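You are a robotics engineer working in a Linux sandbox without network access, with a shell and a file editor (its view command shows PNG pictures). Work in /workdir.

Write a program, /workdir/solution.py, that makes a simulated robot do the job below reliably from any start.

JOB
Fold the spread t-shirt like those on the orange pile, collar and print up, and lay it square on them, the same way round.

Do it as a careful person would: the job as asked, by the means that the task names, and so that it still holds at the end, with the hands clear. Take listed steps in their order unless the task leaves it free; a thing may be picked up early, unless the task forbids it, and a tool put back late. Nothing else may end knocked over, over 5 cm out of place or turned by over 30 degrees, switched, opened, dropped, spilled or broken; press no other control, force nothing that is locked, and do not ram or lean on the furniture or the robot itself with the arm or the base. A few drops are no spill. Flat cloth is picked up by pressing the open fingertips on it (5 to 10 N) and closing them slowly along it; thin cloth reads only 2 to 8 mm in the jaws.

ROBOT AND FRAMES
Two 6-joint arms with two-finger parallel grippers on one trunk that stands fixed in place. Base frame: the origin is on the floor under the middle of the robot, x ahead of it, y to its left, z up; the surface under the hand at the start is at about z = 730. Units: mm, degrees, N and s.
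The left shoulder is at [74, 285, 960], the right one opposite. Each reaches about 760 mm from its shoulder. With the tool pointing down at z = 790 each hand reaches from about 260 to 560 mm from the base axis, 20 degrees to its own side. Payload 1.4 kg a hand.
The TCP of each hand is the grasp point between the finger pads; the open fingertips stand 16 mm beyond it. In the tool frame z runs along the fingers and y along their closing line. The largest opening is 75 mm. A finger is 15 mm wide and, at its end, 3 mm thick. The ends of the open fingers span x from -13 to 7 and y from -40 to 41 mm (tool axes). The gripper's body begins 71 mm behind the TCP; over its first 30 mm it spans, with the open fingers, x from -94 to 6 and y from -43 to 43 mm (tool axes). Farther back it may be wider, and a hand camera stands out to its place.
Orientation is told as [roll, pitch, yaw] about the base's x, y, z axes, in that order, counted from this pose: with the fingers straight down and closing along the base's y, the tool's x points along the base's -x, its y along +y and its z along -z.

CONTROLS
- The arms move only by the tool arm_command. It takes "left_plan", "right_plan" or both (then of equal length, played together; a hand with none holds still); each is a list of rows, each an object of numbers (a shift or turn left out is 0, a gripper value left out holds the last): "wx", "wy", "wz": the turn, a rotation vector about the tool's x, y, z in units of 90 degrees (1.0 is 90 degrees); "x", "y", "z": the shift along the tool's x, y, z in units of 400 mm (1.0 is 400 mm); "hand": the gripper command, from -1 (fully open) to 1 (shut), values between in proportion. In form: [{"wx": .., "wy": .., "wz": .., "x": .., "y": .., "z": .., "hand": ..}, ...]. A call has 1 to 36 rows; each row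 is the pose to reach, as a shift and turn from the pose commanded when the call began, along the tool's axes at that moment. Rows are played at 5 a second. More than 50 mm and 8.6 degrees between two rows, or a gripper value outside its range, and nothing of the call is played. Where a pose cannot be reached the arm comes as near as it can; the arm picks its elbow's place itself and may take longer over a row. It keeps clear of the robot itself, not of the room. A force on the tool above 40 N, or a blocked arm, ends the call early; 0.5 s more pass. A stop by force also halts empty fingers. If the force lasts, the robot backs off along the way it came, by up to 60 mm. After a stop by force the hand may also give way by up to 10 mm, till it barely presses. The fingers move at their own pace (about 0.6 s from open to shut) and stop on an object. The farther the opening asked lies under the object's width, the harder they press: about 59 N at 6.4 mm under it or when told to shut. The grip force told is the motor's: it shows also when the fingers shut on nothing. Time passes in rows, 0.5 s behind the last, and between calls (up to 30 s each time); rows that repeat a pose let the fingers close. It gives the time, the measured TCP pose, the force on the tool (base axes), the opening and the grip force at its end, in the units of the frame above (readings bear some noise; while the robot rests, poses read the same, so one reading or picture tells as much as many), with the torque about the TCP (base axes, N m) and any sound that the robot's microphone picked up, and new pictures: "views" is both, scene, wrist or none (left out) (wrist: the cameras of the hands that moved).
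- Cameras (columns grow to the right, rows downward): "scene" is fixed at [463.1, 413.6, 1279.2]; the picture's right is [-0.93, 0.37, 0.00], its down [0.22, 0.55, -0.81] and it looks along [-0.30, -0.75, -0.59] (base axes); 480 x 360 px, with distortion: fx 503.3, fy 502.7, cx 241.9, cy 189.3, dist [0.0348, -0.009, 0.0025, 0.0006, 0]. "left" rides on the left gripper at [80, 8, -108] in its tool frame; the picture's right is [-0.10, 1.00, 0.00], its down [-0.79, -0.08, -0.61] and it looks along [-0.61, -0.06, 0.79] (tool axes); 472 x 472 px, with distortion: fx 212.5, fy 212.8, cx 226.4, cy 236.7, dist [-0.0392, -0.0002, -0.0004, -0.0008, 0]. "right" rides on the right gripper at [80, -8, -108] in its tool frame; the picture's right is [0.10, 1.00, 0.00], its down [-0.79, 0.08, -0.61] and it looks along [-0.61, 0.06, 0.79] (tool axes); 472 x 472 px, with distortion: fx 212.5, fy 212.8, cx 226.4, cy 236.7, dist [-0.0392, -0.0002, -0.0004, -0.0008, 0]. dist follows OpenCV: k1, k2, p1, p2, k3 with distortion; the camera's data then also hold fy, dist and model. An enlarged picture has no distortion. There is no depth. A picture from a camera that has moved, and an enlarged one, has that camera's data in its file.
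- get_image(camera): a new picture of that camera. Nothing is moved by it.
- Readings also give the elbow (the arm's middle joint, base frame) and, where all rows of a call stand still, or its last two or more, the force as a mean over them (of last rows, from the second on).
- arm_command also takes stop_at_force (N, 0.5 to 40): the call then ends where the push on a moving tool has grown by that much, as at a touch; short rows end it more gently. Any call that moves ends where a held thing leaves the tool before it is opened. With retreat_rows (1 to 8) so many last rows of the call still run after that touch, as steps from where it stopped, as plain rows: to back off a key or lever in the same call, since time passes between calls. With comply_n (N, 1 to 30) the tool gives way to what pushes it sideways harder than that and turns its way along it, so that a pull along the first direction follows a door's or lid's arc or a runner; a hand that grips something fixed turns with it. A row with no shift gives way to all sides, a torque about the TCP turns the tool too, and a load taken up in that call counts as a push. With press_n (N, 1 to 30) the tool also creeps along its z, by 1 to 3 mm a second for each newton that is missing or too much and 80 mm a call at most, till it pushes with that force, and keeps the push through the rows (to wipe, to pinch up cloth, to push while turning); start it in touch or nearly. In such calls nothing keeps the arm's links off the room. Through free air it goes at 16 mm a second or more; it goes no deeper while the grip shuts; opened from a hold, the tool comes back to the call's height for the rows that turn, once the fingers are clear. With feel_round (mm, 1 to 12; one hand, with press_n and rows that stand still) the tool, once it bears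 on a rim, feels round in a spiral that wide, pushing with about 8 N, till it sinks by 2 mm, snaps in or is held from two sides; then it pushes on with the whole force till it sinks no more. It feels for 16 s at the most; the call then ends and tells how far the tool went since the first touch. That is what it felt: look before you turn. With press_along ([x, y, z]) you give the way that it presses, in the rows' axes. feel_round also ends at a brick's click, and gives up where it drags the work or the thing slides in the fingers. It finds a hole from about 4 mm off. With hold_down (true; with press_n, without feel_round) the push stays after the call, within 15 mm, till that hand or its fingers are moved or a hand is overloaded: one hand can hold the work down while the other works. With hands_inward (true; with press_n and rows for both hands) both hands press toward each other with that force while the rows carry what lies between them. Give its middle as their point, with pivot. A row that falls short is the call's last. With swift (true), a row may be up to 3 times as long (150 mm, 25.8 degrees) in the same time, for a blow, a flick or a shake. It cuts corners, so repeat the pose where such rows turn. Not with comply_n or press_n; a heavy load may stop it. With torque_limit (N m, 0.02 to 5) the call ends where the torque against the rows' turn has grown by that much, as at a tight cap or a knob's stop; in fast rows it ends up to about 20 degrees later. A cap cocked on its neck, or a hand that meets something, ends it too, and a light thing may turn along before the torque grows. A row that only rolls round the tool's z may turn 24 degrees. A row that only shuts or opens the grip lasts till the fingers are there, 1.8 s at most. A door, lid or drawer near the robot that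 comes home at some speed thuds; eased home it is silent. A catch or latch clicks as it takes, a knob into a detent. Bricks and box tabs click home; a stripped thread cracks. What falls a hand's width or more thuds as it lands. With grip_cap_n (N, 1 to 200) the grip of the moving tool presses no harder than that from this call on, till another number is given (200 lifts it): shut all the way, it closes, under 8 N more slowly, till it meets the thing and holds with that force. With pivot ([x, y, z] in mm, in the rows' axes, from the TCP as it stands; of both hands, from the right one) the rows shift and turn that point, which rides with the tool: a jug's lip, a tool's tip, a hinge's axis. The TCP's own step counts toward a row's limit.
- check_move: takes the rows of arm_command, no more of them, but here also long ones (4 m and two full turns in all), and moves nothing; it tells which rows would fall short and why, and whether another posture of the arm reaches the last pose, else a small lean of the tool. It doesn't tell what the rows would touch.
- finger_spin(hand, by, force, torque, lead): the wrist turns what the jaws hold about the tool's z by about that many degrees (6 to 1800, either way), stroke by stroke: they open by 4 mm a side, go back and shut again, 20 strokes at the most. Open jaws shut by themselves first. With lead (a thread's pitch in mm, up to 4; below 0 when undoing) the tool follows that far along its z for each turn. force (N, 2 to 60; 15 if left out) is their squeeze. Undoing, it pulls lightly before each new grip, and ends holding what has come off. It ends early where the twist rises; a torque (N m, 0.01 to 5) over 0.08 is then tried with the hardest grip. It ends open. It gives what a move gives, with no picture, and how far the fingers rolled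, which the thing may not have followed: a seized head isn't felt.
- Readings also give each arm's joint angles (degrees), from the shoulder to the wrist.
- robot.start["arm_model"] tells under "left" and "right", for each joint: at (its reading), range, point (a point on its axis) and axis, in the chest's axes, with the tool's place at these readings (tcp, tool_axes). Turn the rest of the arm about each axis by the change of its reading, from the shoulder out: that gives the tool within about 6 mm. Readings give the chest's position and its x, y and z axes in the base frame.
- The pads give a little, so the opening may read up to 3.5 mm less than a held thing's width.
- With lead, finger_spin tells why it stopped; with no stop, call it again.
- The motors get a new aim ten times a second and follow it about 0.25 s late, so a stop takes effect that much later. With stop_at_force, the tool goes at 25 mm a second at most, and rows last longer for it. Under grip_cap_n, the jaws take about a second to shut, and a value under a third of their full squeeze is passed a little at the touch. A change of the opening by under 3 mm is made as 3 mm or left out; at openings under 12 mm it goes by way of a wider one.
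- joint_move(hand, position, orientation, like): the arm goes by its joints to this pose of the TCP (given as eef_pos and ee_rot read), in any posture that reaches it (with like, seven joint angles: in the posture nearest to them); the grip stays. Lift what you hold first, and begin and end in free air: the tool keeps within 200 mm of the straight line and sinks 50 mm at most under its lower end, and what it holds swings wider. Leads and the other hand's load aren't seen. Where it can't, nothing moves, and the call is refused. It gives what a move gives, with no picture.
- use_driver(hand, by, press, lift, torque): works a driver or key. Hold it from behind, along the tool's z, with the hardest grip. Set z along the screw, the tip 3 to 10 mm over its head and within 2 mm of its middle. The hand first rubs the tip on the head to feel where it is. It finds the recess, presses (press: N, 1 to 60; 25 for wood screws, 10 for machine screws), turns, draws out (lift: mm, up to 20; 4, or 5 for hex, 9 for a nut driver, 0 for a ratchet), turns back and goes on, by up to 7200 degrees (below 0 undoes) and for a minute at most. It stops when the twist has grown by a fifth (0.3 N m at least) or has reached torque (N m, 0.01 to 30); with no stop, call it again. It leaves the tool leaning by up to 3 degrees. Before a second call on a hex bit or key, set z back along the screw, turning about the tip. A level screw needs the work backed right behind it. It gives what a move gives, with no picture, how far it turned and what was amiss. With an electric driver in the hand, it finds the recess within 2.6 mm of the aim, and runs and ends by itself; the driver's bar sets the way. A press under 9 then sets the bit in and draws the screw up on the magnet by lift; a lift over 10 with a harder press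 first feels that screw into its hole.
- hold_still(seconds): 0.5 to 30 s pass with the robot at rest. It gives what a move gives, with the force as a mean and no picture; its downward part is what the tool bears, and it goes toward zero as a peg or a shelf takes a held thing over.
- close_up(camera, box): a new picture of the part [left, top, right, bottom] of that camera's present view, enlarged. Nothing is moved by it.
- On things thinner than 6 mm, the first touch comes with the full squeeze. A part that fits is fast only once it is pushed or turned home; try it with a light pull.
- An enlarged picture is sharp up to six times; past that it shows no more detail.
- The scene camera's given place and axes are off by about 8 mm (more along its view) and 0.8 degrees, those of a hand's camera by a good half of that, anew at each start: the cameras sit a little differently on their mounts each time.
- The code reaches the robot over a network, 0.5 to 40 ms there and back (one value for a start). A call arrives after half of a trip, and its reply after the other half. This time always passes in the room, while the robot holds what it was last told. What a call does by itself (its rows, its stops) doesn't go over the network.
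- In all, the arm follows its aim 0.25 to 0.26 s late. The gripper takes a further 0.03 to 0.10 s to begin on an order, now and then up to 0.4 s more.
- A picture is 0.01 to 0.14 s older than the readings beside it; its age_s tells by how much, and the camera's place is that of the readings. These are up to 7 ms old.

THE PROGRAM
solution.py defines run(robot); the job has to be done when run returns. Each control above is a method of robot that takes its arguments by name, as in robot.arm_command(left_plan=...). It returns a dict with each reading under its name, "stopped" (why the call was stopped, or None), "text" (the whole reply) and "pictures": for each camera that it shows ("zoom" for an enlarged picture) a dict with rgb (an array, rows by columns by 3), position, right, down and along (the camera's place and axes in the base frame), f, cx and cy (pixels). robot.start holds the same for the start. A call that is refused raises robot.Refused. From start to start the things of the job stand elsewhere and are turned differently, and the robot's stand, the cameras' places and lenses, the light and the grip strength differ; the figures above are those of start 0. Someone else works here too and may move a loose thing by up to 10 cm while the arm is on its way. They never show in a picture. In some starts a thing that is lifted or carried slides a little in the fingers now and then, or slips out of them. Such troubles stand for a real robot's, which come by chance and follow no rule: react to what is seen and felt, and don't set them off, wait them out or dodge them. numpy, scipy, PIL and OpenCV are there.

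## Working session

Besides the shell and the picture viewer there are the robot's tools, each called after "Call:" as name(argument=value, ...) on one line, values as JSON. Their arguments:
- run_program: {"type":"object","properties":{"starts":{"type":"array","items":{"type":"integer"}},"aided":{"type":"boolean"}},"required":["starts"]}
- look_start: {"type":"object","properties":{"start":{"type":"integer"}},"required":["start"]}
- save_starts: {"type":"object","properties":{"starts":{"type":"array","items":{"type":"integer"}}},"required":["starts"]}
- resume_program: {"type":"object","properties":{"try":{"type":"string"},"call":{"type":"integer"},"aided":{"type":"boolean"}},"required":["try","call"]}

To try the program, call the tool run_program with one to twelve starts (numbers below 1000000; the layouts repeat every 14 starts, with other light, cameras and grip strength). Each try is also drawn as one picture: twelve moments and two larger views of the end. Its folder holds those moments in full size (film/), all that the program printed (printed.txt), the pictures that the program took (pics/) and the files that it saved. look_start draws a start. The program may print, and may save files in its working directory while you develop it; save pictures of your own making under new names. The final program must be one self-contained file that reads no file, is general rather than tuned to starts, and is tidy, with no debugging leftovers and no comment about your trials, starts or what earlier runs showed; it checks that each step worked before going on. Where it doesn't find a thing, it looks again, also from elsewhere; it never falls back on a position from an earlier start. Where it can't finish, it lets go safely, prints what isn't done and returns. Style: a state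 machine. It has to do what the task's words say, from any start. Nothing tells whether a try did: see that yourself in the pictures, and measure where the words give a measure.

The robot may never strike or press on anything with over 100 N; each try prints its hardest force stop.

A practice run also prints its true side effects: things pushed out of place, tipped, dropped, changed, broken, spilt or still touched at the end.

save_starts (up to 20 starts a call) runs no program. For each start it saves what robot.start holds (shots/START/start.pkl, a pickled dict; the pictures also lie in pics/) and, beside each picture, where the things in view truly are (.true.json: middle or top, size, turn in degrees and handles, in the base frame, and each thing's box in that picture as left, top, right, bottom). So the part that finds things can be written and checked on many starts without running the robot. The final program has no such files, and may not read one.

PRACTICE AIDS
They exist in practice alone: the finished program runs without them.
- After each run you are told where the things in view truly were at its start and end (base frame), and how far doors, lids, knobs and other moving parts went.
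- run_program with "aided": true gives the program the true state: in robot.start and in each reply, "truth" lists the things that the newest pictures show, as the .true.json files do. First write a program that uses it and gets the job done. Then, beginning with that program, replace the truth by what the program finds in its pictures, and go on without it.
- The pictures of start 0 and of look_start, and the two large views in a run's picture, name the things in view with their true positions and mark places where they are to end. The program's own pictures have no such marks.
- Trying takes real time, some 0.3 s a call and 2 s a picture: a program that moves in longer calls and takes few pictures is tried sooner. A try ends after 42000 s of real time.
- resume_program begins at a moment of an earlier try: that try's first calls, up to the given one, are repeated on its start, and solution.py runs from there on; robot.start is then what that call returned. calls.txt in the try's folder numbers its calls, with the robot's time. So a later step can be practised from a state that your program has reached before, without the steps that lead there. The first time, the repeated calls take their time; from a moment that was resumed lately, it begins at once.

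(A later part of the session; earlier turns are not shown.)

```bash
cd /workdir; cat p1_head.py p2_arm.py p4_motion.py
```

```text
"""Fold a spread t-shirt and lay it on the pile of folded ones.

The shirt lies print up.  The steps, each checked in the hand cameras' pictures:

  survey   find the shirt and the pile; calibrate both arms on the shirt's outline
  shift    slide the shirt under a fingertip until both hands can reach one fold line
  flip     lift it by that line and lay it down crosswise, print down, that side folded in
  side     fold the other side in
  halve    fold the hem up to the shoulders
  carry    lift it by that fold and lay it on the pile, print up
  inspect  compare it with the pile, and set it right if need be

Units are mm and degrees.  On the shirt, u runs from the collar to the hem and v across.
"""
from collections import namedtuple

import cv2
import numpy as np
from scipy.spatial.transform import Rotation

SIDES = ("left", "right")
UP = np.array([0.0, 0.0, 1.0])
TABLE = 730.0
CLOTH = TABLE + 3.0

# Half of the garment's pattern as (u, v), from the back of the neck round to the hem.
PATTERN = np.array([(15, 0), (10.6, 32.6), (0, 50.2), (11, 61.3), (48.7, 151), (89.3, 224),
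                    (103.7, 238), (184.7, 187), (165.8, 149), (400, 148)])
LENGTH, HALF_BODY = PATTERN[-1]


class Trouble(Exception):
    """A step cannot be carried out."""


# ---------------------------------------------------------------- geometry

def unit(v):
    return v / np.linalg.norm(v)


def cross(a, b):
    return np.array([a[1] * b[2] - a[2] * b[1], a[2] * b[0] - a[0] * b[2], a[0] * b[1] - a[1] * b[0]])


def wrap(degrees):
    return (degrees + 180.0) % 360.0 - 180.0


def heading(degrees):
    return np.array([np.cos(np.radians(degrees)), np.sin(np.radians(degrees))])


def bearing(v):
    return np.degrees(np.arctan2(v[1], v[0]))


def turn(vector):
    """Rotation matrix of a rotation vector in degrees."""
    return cv2.Rodrigues(np.radians(np.asarray(vector, float)))[0]


def turn_of(matrix):
    return Rotation.from_matrix(matrix).as_rotvec(degrees=True)


def tool(yaw, tilt=0.0, roll=0.0):
    """Tool axes: fingers down, rolled about the finger's width, tilted about the closing line, yawed."""
    return turn([0, 0, yaw]) @ turn([0, -tilt, 0]) @ turn([roll, 0, 0]) @ np.diag([-1.0, 1.0, -1.0])


def at(xy, z):
    return np.array([xy[0], xy[1], z], float)


def place(pose, uv):
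    """Base-frame xy of points given in the frame (x, y, direction of u)."""
    c, s = heading(pose[2])
    return np.asarray(uv, float) @ np.array([[c, s], [-s, c]]) + pose[:2]


def local(pose, xy):
    c, s = heading(pose[2])
    return (np.asarray(xy, float) - pose[:2]) @ np.array([[c, -s], [s, c]])


# ---------------------------------------------------------------- arms

JOINTS = [0, 1, 3, 4, 5, 6]
FINGERTIP = np.array([-3.0, 0.0, 16.0])
CAMERA = np.array([85.0, 0.0, -112.0])
SIGHT = unit(np.array([-0.2, 0.0, 1.0]))  # the middle of what a hand camera sees past the fingers
SHELF = np.array([(-500, -440, 0), (150, 440, 850)], float)  # the robot's own stand
FOOT_RADIUS, FOOT_TOP = 45.0, 960.0
FRICTION_LAG = np.array([0.3, 1.1, 0.8, 0.9, 0.75, 0.9])  # degrees by which each joint trails its command
COMPLIANCE = np.array([0.65, 0.65, 0.65, 1.7, 3.0, 3.0])  # degrees by which each joint yields to 1 N m
HAND_BALLS = np.array([(0, 0, 0, 12), (-12, 0, -40, 25), (-45, 0, -85, 50), (-45, 45, -70, 38), (-45, -45, -70, 38),
                       (-44, 0, -125, 35), (10, 0, -124, 10), (45, 0, -118, 10), (*CAMERA, 24)], float)


class Arm:
    """One arm: closed-form kinematics, its calibration, and the pose it was last told."""

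    def __init__(self, side, start):
        self.side = side
        model = start["arm_model"][side]
        chest, axes = np.array(start["chest position"]), np.array(start["chest axes"]).T
        points = np.array(model["point"])[JOINTS] @ axes.T + chest
        lines = np.array(model["axis"])[JOINTS] @ axes.T
        tcp, R = axes @ model["tcp"] + chest, axes @ np.array(model["tool_axes"]).T
        wrist = points[5] + lines[5] * ((points[4] - points[5]) @ lines[5])
        self.base = points[0]
        self.shoulder = np.linalg.norm((points[1] - points[0])[:2]), points[1][2]
        self.links = [np.linalg.norm(b - a) for a, b in zip(points[1:4], (points[2], points[3], wrist))]
        self.wrist = R.T @ (wrist - tcp)
        angles, _, own = self.posture(tcp, R)
        sign = np.sign((own * lines).sum(1))
        ends = sign[:, None] * (np.array(model["range"])[JOINTS] - np.array(model["at"])[JOINTS, None])
        self.limits = np.sort(ends, axis=1) + angles[:, None]
        self.error = np.zeros(12)  # six joint offsets, then the camera mount's turn and shift
        self.lag = np.zeros(6)
        self.read(start)
        self.told = self.goal = self.reading

    def posture(self, p, R):
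        """Joint angles, points and axes for a tool pose; out of reach, the arm is straight."""
        upper, fore, neck = self.links
        wrist, z = p + R @ self.wrist, R[:, 2]
        out = unit(at(wrist - self.base, 0))
        across = cross(UP, out)
        drop = unit(z - across * (z @ across))
        shoulder = at(self.base + out * self.shoulder[0], self.shoulder[1])
        end = wrist - neck * drop
        span = np.linalg.norm(end - shoulder)
        bend = np.arccos(np.clip((span ** 2 - upper ** 2 - fore ** 2) / (2 * upper * fore), -1, 1))
        first = (np.arctan2((end - shoulder) @ out, (end - shoulder)[2])
                 - np.arctan2(fore * np.sin(bend), upper + fore * np.cos(bend)))
        elbow = shoulder + upper * (np.sin(first) * out + np.cos(first) * UP)
        swing = cross(across, drop)
        angles = wrap(np.degrees([np.arctan2(out[1], out[0]), first, bend,
                                  np.arctan2(drop @ out, drop[2]) - first - bend,
                                  np.arctan2(cross(drop, z) @ swing, drop @ z),
                                  np.arctan2(cross(swing, R[:, 0]) @ z, swing @ R[:, 0])]))
        return (angles, np.array([self.base, shoulder, elbow, end, wrist, wrist]),
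                np.array([UP, across, across, across, swing, z]))

    def clears(self, p, R):
        """True if the pose keeps the hand off the robot's stand and off the foot of its own arm."""
        centres = p + HAND_BALLS[:, :3] @ R.T
        stand = np.linalg.norm(centres - np.clip(centres, *SHELF), axis=1)
        foot = np.linalg.norm(centres - np.clip(centres, at(self.base, 0), at(self.base, FOOT_TOP)), axis=1) - FOOT_RADIUS
        return bool(np.all(np.minimum(stand, foot) > HAND_BALLS[:, 3] + 10))

    def reaches(self, p, R):
        """True if the pose is clear and leaves room at every joint."""
        angles = self.posture(p, R)[0]
        return bool(self.clears(p, R) and angles[2] > 30 and np.all(angles > self.limits[:, 0] + 7)
                    and np.all(angles < self.limits[:, 1] - 7))

    def leanings(self, p, R):
        axis = cross(unit(at(p - self.base, 0)), UP)
        return (turn(axis * lean) @ R for lean in sorted(range(-40, 70, 2), key=abs))

    def touching(self, tip, yaw, most=46, roll=0.0):
        """The most upright pose with the fingertips at tip and room above it, or None."""
        for tilt in sorted(range(-30, most + 1, 2), key=abs):
            R = tool(yaw, 0, roll) @ turn([0, -tilt, 0])
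            p = tip - R @ FINGERTIP + UP * 10 * abs(R[2, 0])
            if all(self.reaches(p + UP * lift, R) for lift in (-25, 0, 60)):
                return p, R
        return None

    def holding(self, tip, R):
        """The pose with the fingertips at tip, leaned from R in the arm's plane no more than it takes."""
        for leaned in self.leanings(tip, R):
            if self.reaches(tip - leaned @ FINGERTIP, leaned):
                return tip - leaned @ FINGERTIP, leaned
        raise Trouble(f"the {self.side} hand cannot reach {np.round(tip)}")

    def viewing(self, point, yaw, distance):
        """A pose from which the hand's camera has the point in plain view."""
        for R in self.leanings(point, tool(yaw)):
            p = point - R @ (SIGHT * distance + CAMERA)
            if self.reaches(p, R):
                return p, R
        raise Trouble(f"the {self.side} camera cannot be brought over {np.round(point)}")

    def balls(self, p, R):
        """Centres and radii of balls that cover the arm."""
        _, (_, shoulder, elbow, end, wrist, _), axes = self.posture(p, R)
        chain = np.vstack([np.linspace(shoulder, elbow, 5), np.linspace(elbow, end, 7), wrist, wrist + 40 * axes[4]])
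        return (np.vstack([chain, p + HAND_BALLS[:, :3] @ R.T]),
                np.r_[[42] * 5, [35] * 6, 45, 40, 40, HAND_BALLS[:, 3]])

    def twists(self, p, R, point):
        """6 x 6: the turn (degrees) of the tool and the shift of a point on it, per degree of each joint."""
        _, points, axes = self.posture(p, R)
        return np.vstack([axes.T, np.radians(np.cross(axes, point - points)).T])

    def nudged(self, p, R, joints):
        step = self.twists(p, R, p) @ joints
        return p + step[3:], turn(step[:3]) @ R

    def read(self, reply):
        R = Rotation.from_euler("xyz", reply[self.side + "_ee_rot"], degrees=True).as_matrix() @ tool(0)
        self.reading = np.array(reply[self.side + "_eef_pos"], float), R
        self.angles = reply[self.side + "_joint angles"]
        self.opening = reply[self.side + "_opening"]
        self.force = np.array(reply[self.side + "_force"], float)

    @property
    def pose(self):
        """Where the tool truly is."""
        return self.nudged(*self.reading, self.error[:6])

    @property
    def tip(self):
        p, R = self.pose
        return p + R @ FINGERTIP

    def aims(self, poses):
        """What to command for these true poses, allowing for the joints' offsets and friction."""
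        before, result = self.posture(*self.pose)[0], []
        for p, R in poses:
            angles = self.posture(p, R)[0]
            self.lag = np.clip(self.lag + wrap(angles - before), -FRICTION_LAG, FRICTION_LAG)
            result.append(self.nudged(p, R, self.lag - self.error[:6]))
            before = angles
        return result

    def bearing_down(self, pose, force):
        """The command that, instead of this one, pushes the fingertips straight down with this much more force."""
        lever = np.degrees(self.twists(*self.reading, self.reading[0] + self.reading[1] @ FINGERTIP)[5]) / 1000
        return self.nudged(*pose, -COMPLIANCE * lever * force)

    def row(self, p, R):
        shift = self.told[1].T @ (p - self.told[0]) / 400
        spin = turn_of(self.told[1].T @ R) / 90
        return {key: float(value) for key, value in zip(("x", "y", "z", "wx", "wy", "wz"), (*shift, *spin))}


def gap(arms, poses):
    """The least distance between the two arms in these poses."""
    (a, ra), (b, rb) = (arms[side].balls(*poses[side]) for side in SIDES)
    return (np.linalg.norm(a[:, None] - b, axis=2) - ra[:, None] - rb).min()


# ---------------------------------------------------------------- motion

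OPEN, SHUT = 75.0, 0.0
HOVER = 85.0
PINCH_FORCE = 7.0
PARK = {"left": (np.array([310.0, 430.0, 990.0]), tool(0, 5)), "right": (np.array([310.0, -430.0, 990.0]), tool(0, 5))}


def raised(pose, lift):
    return pose[0] + UP * lift, pose[1]


def subdivide(starts, routes, step, spin):
    """Rows through the routes' poses, the same number for each hand, none longer than step and spin."""
    paths, last = {side: [] for side in routes}, dict(starts)
    for poses in zip(*routes.values()):
        legs = {side: (p - last[side][0], turn_of(last[side][1].T @ R)) for side, (p, R) in zip(routes, poses)}
        count = max(max(np.linalg.norm(shift) / step, np.linalg.norm(w) / spin) for shift, w in legs.values())
        for side, (shift, w) in legs.items():
            p, R = last[side]
            shares = np.linspace(0, 1, max(1, int(np.ceil(count))) + 1)[1:]
            paths[side] += [(p + shift * share, R @ turn(w * share)) for share in shares]
        last = dict(zip(routes, poses))
    return paths


class Hands:
    """Both arms, moved through true poses in the base frame."""

    def __init__(self, robot):
        self.robot = robot
        self.arms = {side: Arm(side, robot.start) for side in SIDES}

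    def views(self, reply):
        return [View(picture, self.arms.get(name)) for name, picture in reply["pictures"].items()]

    def look(self, *cameras):
        return [view for camera in cameras for view in self.views(self.robot.get_image(camera=camera))]

    def send(self, paths, openings=None):
        """Command these poses row by row; an opening is one width or a width for each row."""
        count = len(next(iter(paths.values())))
        for first in range(0, count, 36):
            plans = {side: [self.arms[side].row(*pose) for pose in path[first:first + 36]]
                     for side, path in paths.items()}
            for side, opening in (openings or {}).items():
                for row, width in zip(plans[side], np.broadcast_to(opening, count)[first:]):
                    row["hand"] = float(1 - 2 * width / OPEN)
            reply = self.robot.arm_command(**{side + "_plan": plan for side, plan in plans.items()})
            for arm in self.arms.values():
                arm.read(reply)
            ended_early = reply["stopped"] or next((key for key in reply if "out of reach" in key), None)
            for side, path in paths.items():
                self.arms[side].told = self.arms[side].reading if ended_early else path[first:first + 36][-1]
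            if ended_early:
                for side in paths:
                    self.arms[side].goal = self.arms[side].pose
                raise Trouble(ended_early)

    def move(self, routes, openings=None, step=42.0, spin=7.5, rest=0):
        """Go through each hand's poses in straight lines."""
        paths = subdivide({side: self.arms[side].goal for side in routes}, routes, step, spin)
        aims = {side: self.arms[side].aims(path + path[-1:] * rest) for side, path in paths.items()}
        for side, route in routes.items():
            self.arms[side].goal = route[-1]
        self.send(subdivide({side: self.arms[side].told for side in routes}, aims, 49.0, 8.4), openings)

    def possible(self, routes):
        """True if the robot itself sees no trouble in going through these poses."""
        plans = {side + "_plan": [arm.row(*arm.nudged(*pose, -arm.error[:6])) for pose in routes[side]]
                 for side, arm in self.arms.items()}
        return "fall short" not in self.robot.check_move(**plans)["text"]

    def go(self, poses, openings=None, **pace):
        self.move({side: [pose] for side, pose in poses.items()}, openings, **pace)

    def reset(self):
        """Command each arm, in free air, to where it reads, so that its commanded pose is known exactly."""
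        for side, arm in self.arms.items():
            p, R = arm.told = arm.reading
            orientation = Rotation.from_matrix(R @ tool(0).T).as_euler("xyz", degrees=True)
            arm.read(self.robot.joint_move(hand=side, position=p.tolist(), orientation=orientation.tolist(), like=arm.angles))
            arm.goal = arm.pose

    def grip(self, openings):
        self.send({side: [self.arms[side].told] * np.size(width) for side, width in openings.items()}, openings)

    def slide(self, shifts, openings):
        """Shift hands that bear on something, a row for each shift, without changing their push."""
        paths = {side: [(self.arms[side].told[0] + shift, self.arms[side].told[1]) for shift in rows] for side, rows in shifts.items()}
        for side, rows in shifts.items():
            self.arms[side].goal = self.arms[side].goal[0] + rows[-1], self.arms[side].goal[1]
        self.send(paths, openings)

    def press(self, poses, force):
        """Come down from above onto these poses and bear on what lies there with about this force."""
        self.go({side: raised(pose, 25) for side, pose in poses.items()}, step=28.0)
        self.go({side: raised(pose, 12) for side, pose in poses.items()})
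        arms = [self.arms[side] for side in poses]
        idle = {arm: np.clip(arm.force[2], -1, 3) for arm in arms}
        aims = {arm.side: arm.aims([raised(poses[arm.side], 3)]) for arm in arms}
        for arm in arms:
            arm.goal = poses[arm.side]
            aims[arm.side].append(arm.bearing_down(aims[arm.side][0], force))
        for _ in range(4):
            self.send(subdivide({arm.side: arm.told for arm in arms}, aims, 12.0, 4.0))
            short = {arm: np.clip(force + idle[arm] - arm.force[2], -4, 4) for arm in arms}
            if max(map(abs, short.values())) < 2.0:
                break
            aims = {arm.side: [arm.bearing_down(arm.told, 0.8 * short[arm])] for arm in arms}
```

```bash
cd /workdir; cat p5_job.py
```

```text
# ---------------------------------------------------------------- the job

PILE_TOP = TABLE + 60
PILE_FORM = [187.0, 166.0, PILE_TOP - 4]
SQUARE = np.array([(-1, -1), (1, -1), (1, 1), (-1, 1)]) * 90.0
WIDTH, DEPTH = 168.0, 185.0  # of the folded shirt
FOLD = WIDTH / 2
MIDDLE = np.array([185.0, 0.0])  # of the spread shirt's weight
GYRATION = 140.0
DRAG_SPOTS = [(50, 35), (60, 100), (100, 160), (125, 195), (170, 115), (235, 115), (300, 115), (365, 115), (365, 40)]
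READY_ANGLE = 42.0
FLIP_GRIPS = {"left": (368.0, FOLD + 5), "right": (60.0, FOLD + 5)}
FLIP_OPENING, EDGE_OPENING = 50.0, 48.0
WORK_Y, HEM_Y = 75.0, 100.0
HANG = (222.0, 1045.0)
LAY = [(245.0, 1022.0), (400.0, 895.0), (510.0, 785.0), (552.0, 748.0)]

# A grip on an edge: its place, the edge's outward direction, the hand's yaw, and how far in it bites.
Edge = namedtuple("Edge", "uv outward yaw bite")
# The point of the shirt that a hand holds, and how far off the expected place that hand saw the shirt.
Hold = namedtuple("Hold", "uv offset")
SIDE_EDGES = {"left": Edge(np.array([370.0, HALF_BODY]), 90, 0, 27), "right": Edge(np.array([130.0, 221.4]), 58, -32, 30)}
SIDE_LOOP = {"left": 8.0, "right": 14.0}  # cloth taken up by the fold's round

# Yaw, tilt and roll that keep the hands apart while they hold both shoulders.
WAITING = (-15, 42, -15)
RISING = {"left": (-25, 33, -10), "right": (30, 14, 22)}
ALOFT = {"left": (5, 15, -33), "right": (18, 24, 30)}
LANDING = {"left": (3, 20, -30), "right": (20, 28, 30)}
# The shoulders' way, as distance from the hem and height: the draw, on to the top of the arc, and down.
DRAW, ARC_UP, ARC_DOWN, LANDED = (262, 150), [(185, 150), (140, 135)], [(90, 105), (58, 62)], (22, 20)
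PIVOT = 185.0  # the fold's distance from the hem
CORNER, CORNER_BITE, CORNER_THICKNESS, SPREAD = 7.0, 22.0, 1.5, 6.0
BITE_ROLL, BITE_SLIDE, BITE_DEPTH, BITE_CLEARANCE = 40.0, 32.0, 18.0, 4.0
LIFTING = [(25, 25, 40)]
CARRYING = [((-105, -160), 35, 0.1, 40), ((-125, -50), 50, 0.55, 40), ((-90, 0), 112, 0.95, 40), ((-20, 0), 140, 1, 40)]
LAYING = [(124, 85, 40), (59, 55, 40), (20, 26, 40), (0, 18, 40)]
# Smoothing strokes: where on the laid shirt each begins, and its direction.
STROKES = [((125, 10), 90), ((125, -10), -90), ((65, 14), 100), ((65, -14), -100)]
STROKE_OPENING, STROKE_HEIGHT, STROKE_FORCE, STROKE_ROLL = 15.0, 6.0, 5.0, 8.0

SURVEY_SPOTS = [(440, 30), (490, 110), (400, -50)]
PILE_SPOTS = [(360, -420), (460, -320), (330, -550)]
MOST_DRAGS, MOST_SETBACKS = 8, 5

# The form that each state works on, its nominal sizes, and the directions in which it may lie.
FORMS = {"shift": (spread_shape, [], range(-180, 180, 6)),
         "side": (flipped_shape, [FOLD] * 2, range(60, 121, 6)),
         "halve": (strip_shape, [FOLD] * 4, range(60, 121, 6)),
         "carry": (folded_shape, [DEPTH, WIDTH, CLOTH + 12], range(-180, 180, 6))}
LEFT_TO_DO = {"survey": "the shirt is not folded", "shift": "the shirt is not folded", "flip": "the shirt is not folded",
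              "side": "the shirt is only partly folded", "halve": "the shirt is only partly folded",
              "carry": "the shirt is not on the pile", "smooth": "the shirt is not smoothed", "inspect": "the shirt does not lie square on the pile"}


def attitude(yaw, skew, tilt, roll):
    return tool(yaw + skew, 0, roll) @ turn([0, -tilt, 0])


def dragged(pose, spots, moves, steps=8):
    """Middle and direction of the spread shirt after a fingertip has dragged each spot by each move."""
    finger, middle = np.array(spots, float), np.tile(place(pose, MIDDLE), (len(spots), 1))
    angle, step = np.full(len(spots), pose[2]), moves / steps
    for _ in range(steps):
        arm = finger - middle
        spin = (arm[:, 0] * step[:, 1] - arm[:, 1] * step[:, 0]) / (GYRATION ** 2 + (arm ** 2).sum(1))
        c, s = np.cos(spin), np.sin(spin)
        finger = finger + step
        middle = finger - np.c_[c * arm[:, 0] - s * arm[:, 1], s * arm[:, 0] + c * arm[:, 1]]
        angle = angle + np.degrees(spin)
    return middle, angle


def find_folded(view, form):
    """The folded shirt of about this form that a view shows print up, or None; the print tells which end is which."""
    pose = search([view], *folded_shape(np.r_[0, 0, 0, form]), range(0, 360, 10), 6.0)[0]
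    middle = place(pose, (form[0] / 2, 0))
    ink = view.ink(middle, form[2])
    if ink is None:
        return None
    angle = wrap(pose[2] + 90 * np.round(wrap(bearing(ink - middle) - pose[2]) / 90))
    return np.r_[middle - heading(angle) * form[0] / 2, angle, form]


class Job:
    """The state machine: each state is a method that returns the name of the next."""

    def __init__(self, robot):
        self.hands = Hands(robot)
        self.arms = self.hands.arms
        self.first = self.hands.views(robot.start)
        self.shape, self.shirt = spread_shape, None
        self.pile = self.pile_middle = None
        self.drags, self.setbacks = 0, []

    def step(self, state):
        """Carry out one state; trouble leads to recover, and too much of it to give_up."""
        try:
            return getattr(self, state)()
        except (Trouble, self.hands.robot.Refused) as trouble:
            print(f"{state}: {trouble}")
            self.note("TROUBLE", trouble)
            self.setbacks.append(state)
            if state == "give_up":
                return None
            return "recover" if len(self.setbacks) < MOST_SETBACKS else "give_up"

    def note(self, *things):
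        pass

    def note_look(self, *cameras):
        pass

    def note_pile(self):
        pass

    # ------------------------------------------------------------ seeing

    def look_at(self, sights):
        """Pictures from each hand's (point, yaw, distance)."""
        poses = {side: self.arms[side].viewing(*sight) for side, sight in sights.items()}
        self.hands.go(poses, dict.fromkeys(poses, OPEN), rest=1)
        return self.hands.look(*poses)

    def overview(self, middle, distance=400.0):
        x, y = np.clip(middle, (380, -60), (500, 120))
        return self.look_at({"left": (at((x, y + 150), CLOTH), -10, distance),
                             "right": (at((x, y - 150), CLOTH), 10, distance)}) + self.hands.look("scene")

    def without_pile(self, views):
        for view in views:
            for z in (TABLE, PILE_TOP):
                view.ignore(self.pile_middle + SQUARE, z)
        return views

    def outline(self, shirt=None):
        return self.shape(self.shirt if shirt is None else shirt)

    def middle(self):
        polygon = self.outline()[0]
        return (polygon.min(0) + polygon.max(0)) / 2

    def locate(self, views, spread, swing=18):
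        """Find the shirt in the form that it should have by now, and measure that form."""
        guess = self.shirt.copy()
        if likeness(views, *self.outline()) < 0.6:
            form = self.outline(np.r_[0, 0, 0, guess[3:]])
            guess[:3] = search(views, *form, guess[2] + np.arange(-swing, swing + 1, 6))[0]
        shirt = fit(self.shape, guess, spread, views, rough=20.0)[0]
        like = likeness(views, *self.outline(shirt))
        self.note("located", shirt, like, likeness(views, *self.outline()))
        if like < 0.6:
            raise Trouble("the shirt does not look as it should")
        self.shirt = shirt

    def track(self, view):
        """The shirt's pose as one hand's camera sees it from close by."""
        form = self.shirt[3:]
        self.without_pile([view])
        pose = fit(lambda p: self.shape(np.r_[p, form]), self.shirt[:3], (7, 7, 1.5), [view])[0]
        like = likeness([view], *self.outline(np.r_[pose, form]), reach=280)
        self.note("tracked", view.arm.side, pose - self.shirt[:3], like)
        if like < 0.45:
            raise Trouble("the shirt has been moved")
        return np.r_[pose, form]

    def pile_view(self, middle, second=False):
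        return self.look_at({"right": (at(middle, PILE_TOP), *((-50, 270) if second else (0, 340)))})[0]

    def find_pile(self):
        """Measure the pile's top shirt, looking first where the pile was last seen."""
        for spot in ([] if self.pile is None else [self.pile_middle]) + PILE_SPOTS:
            views = [self.pile_view(spot)]
            views[0].ignore(*self.outline())
            guess = find_folded(views[0], PILE_FORM)
            if guess is None:
                continue
            views.append(self.pile_view(place(guess, (guess[3] / 2, 0)), second=True))
            views[1].ignore(*self.outline())
            pile = fit(folded_shape, guess, [20, 20, 10, 10, 10, 2], views)[0]
            self.note("pile", pile, likeness(views, *folded_shape(pile)))
            if likeness(views, *folded_shape(pile)) > 0.75:
                self.pile, self.pile_middle = pile, place(pile, (pile[3] / 2, 0))
                return
        raise Trouble("the pile is not to be seen")

    def find_hem(self, hem):
        """The frame at the middle of the hem, as the left hand sees it while the shoulders hang over it."""
        def end(p):
            return place(p, [(-300, -p[3]), (0, -p[3]), (0, p[3]), (-300, p[3])]), CLOTH + 6

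        view, half = self.hands.look("left")[0], self.shirt[[4, 6]].mean()
        view.keep_edges(place(hem, [(-120, -half - 45), (50, -half - 45), (50, half + 45), (-120, half + 45)]), CLOTH)
        found, _, agree = fit(end, np.r_[hem, half], [15, 18, 4, 3], [view], rough=20.0)
        self.note("hem", found[:3], found[:3] - hem, agree, len(view.edge))
        return found[:3] if agree[0] > 0.7 else hem

    # ------------------------------------------------------------ handling

    def approach(self, side, pose):
        p, R = pose
        return [self.arms[side].holding(p + R @ FINGERTIP + UP * lift, R) for lift in (HOVER + 40, HOVER)]

    def hover(self, poses):
        """Bring the open hands over these poses; returns each one's picture."""
        if not all(poses.values()):
            raise Trouble("the shirt lies out of reach")
        self.hands.move({side: self.approach(side, pose) for side, pose in poses.items()}, dict.fromkeys(poses, OPEN), rest=1)
        return dict(zip(poses, self.hands.look(*poses)))

    def pinch(self, poses, opening, slides):
        """Press the fingertips on the cloth and close them along it, each hand sliding as told meanwhile.

        Returns where the point that each hand holds lay before.
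        """
        self.hands.go({side: raised(pose, 48) for side, pose in poses.items()}, dict.fromkeys(poses, opening))
        self.hands.press(poses, PINCH_FORCE)
        like = max(likeness([view], *self.outline(), reach=280) for view in self.without_pile(self.hands.look(*poses)))
        self.note("pressed", like)
        if like < 0.4:
            raise Trouble("the shirt has been moved")
        held = {side: self.arms[side].tip[:2] + slides[side] for side in poses}
        shares = np.linspace(0, 1, 6)[1:]
        self.hands.slide({side: np.outer(shares, at(slides[side], 0)) for side in poses},
                         dict.fromkeys(poses, opening * (1 - shares)))
        self.hands.grip(dict.fromkeys(poses, SHUT))
        self.note_look(*poses)
        return held

    def check_hold(self, sides, complaint="the cloth slipped from the fingers"):
        if any(self.arms[side].opening < 1.0 for side in sides):
            raise Trouble(complaint)

    def sweep_in(self, edges):
        """Pinch the cloth at its edge: one finger bears on it, the other sweeps the edge in from the table."""
        def poses_at(points):
            return {side: self.arms[side].touching(at(points[side] + outward[side] * (EDGE_OPENING / 2 - edge.bite), CLOTH),
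                                                   wrap(self.shirt[2] + edge.yaw))
                    for side, edge in edges.items()}

        outward = {side: heading(self.shirt[2] + edge.outward) for side, edge in edges.items()}
        points = {side: place(self.shirt, edge.uv) for side, edge in edges.items()}
        poses, offsets = poses_at(points), {}
        for side, view in self.hover(poses).items():
            point = place(self.track(view), edges[side].uv)
            offsets[side] = point - points[side]
            points[side] = point + outward[side] * (view.border(point, outward[side], CLOTH) or 0)
        poses = {side: pose or poses[side] for side, pose in poses_at(points).items()}
        held = self.pinch(poses, EDGE_OPENING, {side: -outward[side] * EDGE_OPENING / 2 for side in edges})
        return {side: Hold(local(self.shirt, held[side] - offsets[side]), offsets[side]) for side in edges}

    def take_edges(self, edges, thickness):
        """Take these edges; a hand that has caught less than this thickness of cloth tries again."""
        holds = self.sweep_in(edges)
        for deeper in (3, 6):
            again = {side: edge._replace(bite=edge.bite + deeper) for side, edge in edges.items()
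                     if self.arms[side].opening < thickness}
            if again:
                self.note("again", *again)
                self.hands.grip(dict.fromkeys(again, EDGE_OPENING))
                self.hands.go({side: raised(self.arms[side].goal, 40) for side in again}, step=25.0)
                holds.update(self.sweep_in(again))
        self.check_hold(edges, "the fingers did not catch the cloth")
        return holds

    def take_shoulders(self):
        """Take the strip by both shoulders: the left hand first, which then leans back to make room for the right."""
        left = self.arms["left"]
        self.hands.go({"right": PARK["right"]})
        holds = self.take_edges({"left": Edge(np.array([20.0, self.shirt[5] - CORNER]), 150, -120, CORNER_BITE)}, CORNER_THICKNESS)
        self.hands.go({"left": left.holding(left.tip + UP * 14, attitude(self.shirt[2] - 90, *WAITING))})
        holds.update(self.take_edges({"right": Edge(np.array([20.0, CORNER - self.shirt[3]]), 220, -50, CORNER_BITE)},
                                     CORNER_THICKNESS))
        return holds

    def release(self, opening, sweep=(0, 0), lift=0.0):
        """Let go with both hands, brush over what was pinched so that it falls flat, and rise."""
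        self.check_hold(SIDES)
        self.note_look(*SIDES, "scene")
        self.hands.grip(dict.fromkeys(SIDES, opening))
        goals = {side: arm.goal for side, arm in self.arms.items()}
        self.hands.move({side: [self.arms[side].holding(p + R @ FINGERTIP + at(np.multiply(sweep, share), z), R)
                                for share, z in ((0.5, lift), (1, lift), (1.1, 35), (0.5, 110))]
                         for side, (p, R) in goals.items()}, step=28.0)

    def drag(self, side, route):
        other = SIDES[side == "left"]
        self.hands.go({side: raised(route[0], HOVER), other: PARK[other]}, {side: SHUT})
        self.hands.press({side: route[0]}, 4.0)
        arm = self.arms[side]
        depth = arm.told[0][2] - arm.nudged(*route[0], -arm.error[:6])[0][2]
        told = [arm.nudged(*raised(pose, depth), -arm.error[:6]) for pose in route[1:]]
< truncated lines 294-304 >
...(self.arms, poses) < 45 or any(R[2, 2] > -0.92 for _, R in poses.values()):
            return False
        closer = {side: (p + (0, inward, 0), R) for (side, (p, R)), inward in zip(poses.items(), (-10, 10))}
        return self.hands.possible({side: self.approach(side, pose) + [pose] for side, pose in closer.items()})

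    def bite(self):
        """Slide one finger under the fold of the halved shirt and close the other on it from above."""
        arm, yaw, out = self.arms["right"], self.shirt[2] + 90, heading(self.shirt[2])
        across = tool(yaw, 0, BITE_ROLL)[:, 1] * OPEN / 2
        pose = arm.touching(at(place(self.shirt, (self.shirt[3] + 15, 0)), TABLE + 1) + across, yaw, roll=BITE_ROLL)
        self.track(self.hover({"right": pose})["right"])
        self.hands.go({"right": raised(pose, 45)})
        self.hands.press({"right": pose}, 3.0)
        skimming = raised(pose, arm.tip[2] - (pose[0] + pose[1] @ FINGERTIP)[2] + BITE_CLEARANCE)
        self.hands.go({"right": raised(skimming, 12)})
        self.hands.go({"right": skimming})
        self.note_look("right")
        self.hands.go({"right": (skimming[0] - at(out, 0) * BITE_SLIDE, skimming[1])}, step=12.0)
        shares = np.linspace(0, 1, 7)[1:]
        p, R = arm.goal
        self.hands.send({"right": arm.aims([(p - across * (1, 1, 0.75) * share, R) for share in shares])},
                        {"right": OPEN * (1 - shares)})
        self.hands.grip({"right": SHUT})
        self.note_look("right")
        arm.goal = arm.pose
        self.check_hold(["right"], "the fingers did not catch the fold")

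    def stroke(self, uv, direction):
        """Smooth the laid shirt: one finger holds it down while the other, a little higher, brushes outward."""
        arm, direction = self.arms["right"], (self.pile[2] + direction) % 360
        sign = 1 if direction < 180 else -1
        p, R = arm.touching(at(place(self.pile, uv), PILE_TOP + STROKE_HEIGHT), direction % 180 - 90, roll=sign * STROKE_ROLL)
        widths = np.linspace(STROKE_OPENING, OPEN, 7)[1:]
        self.hands.go({"right": raised((p, R), 55)}, {"right": STROKE_OPENING})
        self.hands.press({"right": (p, R)}, STROKE_FORCE)
        self.hands.slide({"right": [sign * R[:, 1] * (width - STROKE_OPENING) / 2 for width in widths]}, {"right": widths})
        self.hands.go({"right": raised(arm.goal, 55)}, step=28.0)

    def let_go(self):
        """Set down what is held, open the hands and take them up and apart."""
        def move_tips(shifts):
            self.hands.go({side: self.arms[side].holding(self.arms[side].tip + shift, self.arms[side].goal[1])
                           for side, shift in shifts.items()}, step=25.0)

        def drop(tip):
            over_pile = self.pile is not None and np.linalg.norm(tip[:2] - self.pile_middle) < 190
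            return UP * min((PILE_TOP if over_pile else TABLE) + 30 - tip[2], 3)

        holding = {side: drop(arm.tip) for side, arm in self.arms.items() if 1.0 <= arm.opening < 10}
        if holding:
            move_tips(holding)
            self.hands.grip(dict.fromkeys(holding, 40.0))
        for level, apart in ((TABLE + 70, 0), (PILE_TOP + 110, 50)):
            move_tips({side: (0, sign * apart, max(level - self.arms[side].tip[2], 0)) for side, sign in zip(SIDES, (1, -1))})
        self.hands.reset()
        self.hands.go(PARK, dict.fromkeys(SIDES, OPEN))

    # ------------------------------------------------------------ states

    def survey(self):
        first, self.first = self.first, []
        for spot in SURVEY_SPOTS:
            views = self.overview(spot)
            pose = search(views, mirrored(PATTERN), CLOTH, range(-180, 180, 6))[0]
            self.shirt, _, agree = fit(spread_shape, pose, [40, 40, 10], views, rough=20.0)
            self.note("spread", self.shirt, agree, likeness(views, *self.outline()))
            if likeness(views, *self.outline()) > 0.5:
                break
        else:
            raise Trouble("no spread shirt is to be seen")
        x, y = np.clip(place(self.shirt, MIDDLE), (380, -60), (480, 120))
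        views += self.look_at({"left": (at((x, y + 130), CLOTH), -70, 340), "right": (at((x, y - 130), CLOTH), 70, 340)})
        views += self.look_at({"left": (at((x + 60, y + 150), CLOTH), 35, 280),
                               "right": (at((x - 40, y - 150), CLOTH), -30, 280)})
        self.shirt, errors, agree = fit(spread_shape, self.shirt, [40, 40, 10], first + views, learn=True)
        self.note("calibrated", self.shirt, agree, *errors.values())
        if any(share < 0.6 for share, view in zip(agree, first + views) if view.arm and len(view.edge) > 60):
            raise Trouble("the pictures of the shirt do not agree")
        for arm, error in errors.items():
            arm.error = error
            arm.goal = arm.pose
        self.find_pile()
        return "shift"

    def shift(self):
        self.locate(self.without_pile(self.overview(self.middle())), [40, 40, 10], swing=60)
        if self.ready_to_flip():
            return "flip"
        middle = place(self.shirt, MIDDLE)
        goal = np.array([np.clip(middle[0], 445, 470), max(np.clip(middle[1], 0, 100), self.pile_middle[1] + 360)])
        spots = np.array([(u, v * sign) for u, v in DRAG_SPOTS for sign in (1, -1)], float)
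        moves = np.array([heading(a) * d for a in range(0, 360, 10) for d in range(40, 281, 20)])
        uv, move = np.repeat(spots, len(moves), 0), np.tile(moves, (len(spots), 1))
        xy = place(self.shirt, uv)
        ends, angles = dragged(self.shirt, xy, move)
        length = np.linalg.norm(move, axis=1)
        pushing = ((mirrored(PATTERN)[:, None] - uv) * local(np.r_[0, 0, self.shirt[2]], move)).sum(2).max(0) / length
        cost = ((((ends - goal) / [18, 45]) ** 2).sum(1) + (wrap(angles - READY_ANGLE) / 7) ** 2
                + (length / 120) ** 2 + (pushing / 90) ** 2)
        self.drags += 1
        for k in np.argsort(cost)[:400 if self.drags <= MOST_DRAGS else 0]:
            for side, arm in self.arms.items():
                yaw = bearing(xy[k] + move[k] / 2 - arm.base[:2])
                route = [arm.touching(at(xy[k] + move[k] * share, CLOTH), yaw, 34) for share in (0, 0.5, 1)]
                if all(route) and min(p[0] for p, _ in route) > 265:
                    self.note("drag", side, uv[k], move[k], ends[k], angles[k], cost[k])
                    self.drag(side, route)
                    self.shirt = np.r_[place(np.r_[ends[k], angles[k]], -MIDDLE), angles[k]]
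                    return "shift"
        raise Trouble("the shirt cannot be slid within reach")

    def flip(self):
        poses = self.flip_poses(dict.fromkeys(SIDES, self.shirt))
        closer = self.flip_poses({side: self.track(view) for side, view in self.hover(poses).items()})
        self.pinch({side: closer[side] or poses[side] for side in SIDES}, FLIP_OPENING, dict.fromkeys(SIDES, (0, 0)))
        self.check_hold(SIDES, "the fingers did not catch the cloth")
        left, right = (self.arms[side].tip[:2] for side in SIDES)
        middle, angle, half = (left + right) / 2, bearing(left - right), np.linalg.norm(left - right) / 2 + 1.5

        def follow(stations, **pace):
            self.hands.move({side: [self.arms[side].holding(at(xy + sign * half * heading(yaw), z), tool(yaw))
                                    for xy, z, yaw in stations] for side, sign in zip(SIDES, (1, -1))}, **pace)
            self.check_hold(SIDES)

        hang = np.array([HANG[0], WORK_Y])
        follow([(middle, 790, angle)], step=25.0)
        follow([(middle + (hang - middle) * share, z, angle + (90 - angle) * spun)
                for share, z, spun in ((0, 900, 0.2), (0.2, 1000, 0.6), (0.5, HANG[1], 0.9), (1, HANG[1], 1))], step=32.0, rest=2)
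        self.note_look("scene")
        follow([(np.array([x, WORK_Y]), z, 90) for x, z in LAY], step=27.0)
        self.release(45.0, lift=10.0)
        self.shape = flipped_shape
        self.shirt = np.array([LAY[-1][0] + 27 - FOLD, WORK_Y - 215, 90, FOLD, FOLD])
        return "side"

    def side(self):
        self.locate(self.without_pile(self.overview((400, self.middle()[1]))), [30, 30, 8, 15, 15])
        top, bottom = WIDTH - self.shirt[3], WIDTH - 4 - self.shirt[4]
        holds = self.take_edges(SIDE_EDGES, 1.0)
        self.shirt[:2] += np.mean([self.arms[side].tip[:2] - place(self.shirt, uv) - offset
                                   for side, (uv, offset) in holds.items()], axis=0)
        routes = {}
        for side, edge in SIDE_EDGES.items():
            u, v = edge.uv - heading(edge.outward) * edge.bite
            fold = top + (bottom - top) * u / LENGTH + SIDE_LOOP[side]
            routes[side] = [self.arms[side].holding(
                at(place(self.shirt, (u, fold + (v - fold) * np.cos(a))), CLOTH + 14 * a / np.pi + max(v - fold, 35) * 0.75 * np.sin(a)),
                tool(self.shirt[2] + edge.yaw * np.cos(a))) for a in np.radians([40, 65, 90, 115, 140, 160, 180])]
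        self.hands.move(routes, step=25.0)
        self.release(36.0, heading(self.shirt[2] - 90) * 40)
        self.shape, self.shirt = strip_shape, np.r_[self.shirt, top, bottom]
        return "halve"

    def halve(self):
        self.locate(self.without_pile(self.overview(self.middle())), [20, 20, 5, 8, 8, 20, 20])
        top, bottom = (self.shirt[5:7] - self.shirt[3:5]) / 2
        width = self.shirt[3:7].sum() / 2
        holds = self.take_shoulders()
        self.note("grips", *[x for hold in holds.values() for x in hold])
        (shoulders, _), common = np.mean(list(holds.values()), axis=0)
        line = np.r_[place(self.shirt, (0, top)), self.shirt[2] + np.degrees((bottom - top) / LENGTH)]
        draw = LENGTH - (HEM_Y - line[1]) / heading(line[2])[1]
        hem = np.r_[place(line, (LENGTH - draw, 0)), line[2]]

        def station(side, back, height, attitudes):
            """A hand that holds the cloth nearer to the collar keeps farther from the fold, so that both sides are taut."""
            (u, v), offset = holds[side]
            back, height = (back, height) + unit(np.array([back - PIVOT, height])) * (shoulders - u)
            across = v - top + np.sign(v - top) * SPREAD
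            return self.arms[side].holding(at(place(hem, (-back, across)) + offset - common, CLOTH + height),
                                           attitude(hem[2] - 90, *attitudes[side]))

        def follow(stations, **pace):
            self.hands.move({side: [station(side, *point) for point in stations] for side in SIDES}, step=25.0, **pace)
            self.check_hold(SIDES)

        lifted = LENGTH - draw - shoulders + 15
        follow([(lifted, 35, RISING), ((lifted + DRAW[0]) / 2, DRAW[1] * 0.7, ALOFT), (*DRAW, ALOFT), (*DRAW, ALOFT)]
               + [(*point, ALOFT) for point in ARC_UP], rest=1)
        hem = self.find_hem(hem)
        follow([(*point, ALOFT) for point in ARC_DOWN] + [(*LANDED, LANDING)])
        self.release(36.0, heading(hem[2]) * 15, 25.0)
        self.shape = folded_shape
        self.shirt = np.r_[hem[:2], hem[2] - 180, DEPTH, width + 4, CLOTH + 12]
        self.hands.go({"left": self.arms["left"].holding(self.arms["left"].tip + (0, 150, 60), tool(-10))})
        self.hands.go({"left": PARK["left"]})
        return "carry"

    def carry(self):
        self.find_pile()
        views = [view for yaw, ahead in ((0, 0), (45, 40))
                 for view in self.look_at({"right": (at(place(self.shirt, (DEPTH / 2 + ahead, 0)), CLOTH), yaw, 290)})]
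        self.locate(self.without_pile(views), [20, 20, 5, 12, 8, 1])
        self.bite()
        arm = self.arms["right"]
        start, yaw, spin = arm.tip[:2], self.shirt[2] + 90, wrap(self.pile[2] - self.shirt[2])
        out = heading(self.shirt[2])
        self.note("bite", *((self.shirt[3], 0) + local(self.shirt, start) * (-1, 1)))
        end = self.pile[3] - BITE_DEPTH
        route = ([(start + out * along, z, 0, roll) for along, z, roll in LIFTING]
                 + [(place(self.pile, uv), *rest) for uv, *rest in CARRYING])
        self.hands.move({"right": [arm.holding(at(xy, TABLE + z), tool(yaw + spin * share, 0, roll)) for xy, z, share, roll in route]},
                        step=28.0, rest=1)
        self.check_hold(["right"])
        self.note_look("right")

        def laying(short, z, most):
            tip = at(place(self.pile, (end - short, 0)), PILE_TOP + z)
            for roll in np.arange(most, -21, -5):
                R = tool(yaw + spin, 0, roll)
                if arm.clears(tip - R @ FINGERTIP, R):
                    break
            return arm.holding(tip, R)

        self.hands.move({"right": [laying(*point) for point in LAYING]}, step=20.0)
        self.note_look("right")
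        self.hands.grip({"right": 40.0})
        p, R = arm.goal
        back = p + R @ FINGERTIP - R[:, 2] * 40 + at(heading(self.pile[2]), 0) * 8
        self.hands.move({"right": [arm.holding(back, R), arm.holding(back + UP * 90, R)]}, step=20.0)
        return "smooth"

    def smooth(self):
        self.note_pile()
        for stroke in STROKES:
            self.stroke(*stroke)
        return "inspect"

    def inspect(self):
        views = [self.pile_view(self.pile_middle), self.pile_view(self.pile_middle, second=True)]
        self.hands.go(PARK)
        self.note_look("scene")
        guess = find_folded(views[0], [*self.pile[3:5], PILE_TOP + 12])
        if guess is None:
            print("Not done: no print shows on top of the pile")
            return None
        laid = fit(folded_shape, guess, [20, 20, 8, 15, 15, 1], views, rough=20.0)[0]
        self.note("laid", laid - self.pile, likeness(views, *folded_shape(laid)))
        return None

    def recover(self):
        """Let go, see what form the shirt is in, and go on from there."""
        self.let_go()
        if self.pile is None:
            return "survey"
        for spot in SURVEY_SPOTS:
            views, found = self.without_pile(self.overview(spot)), []
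            for state, (shape, sizes, angles) in FORMS.items():
                shirt = np.r_[search(views, *shape(np.r_[0, 0, 0, sizes]), angles)[0], sizes]
                shirt = fit(shape, shirt, [20, 20, 6] + [8] * len(sizes), views, rough=20.0)[0]
                found.append((likeness(views, *shape(shirt)), state, shape, shirt))
            self.note("forms", *[(state, round(like, 2)) for like, state, _, _ in found])
            like, state, shape, shirt = max(found, key=lambda entry: entry[0])
            if like > 0.75:
                self.shape, self.shirt = shape, shirt
                return state
        return "inspect" if {"carry", "inspect"} & set(self.setbacks) else "give_up"

    def give_up(self):
        print("Not done:", next(LEFT_TO_DO[state] for state in reversed(self.setbacks) if state in LEFT_TO_DO))
        self.let_go()
        return None


def run(robot):
    job, state = Job(robot), "survey"
    while state:
        state = job.step(state)
```

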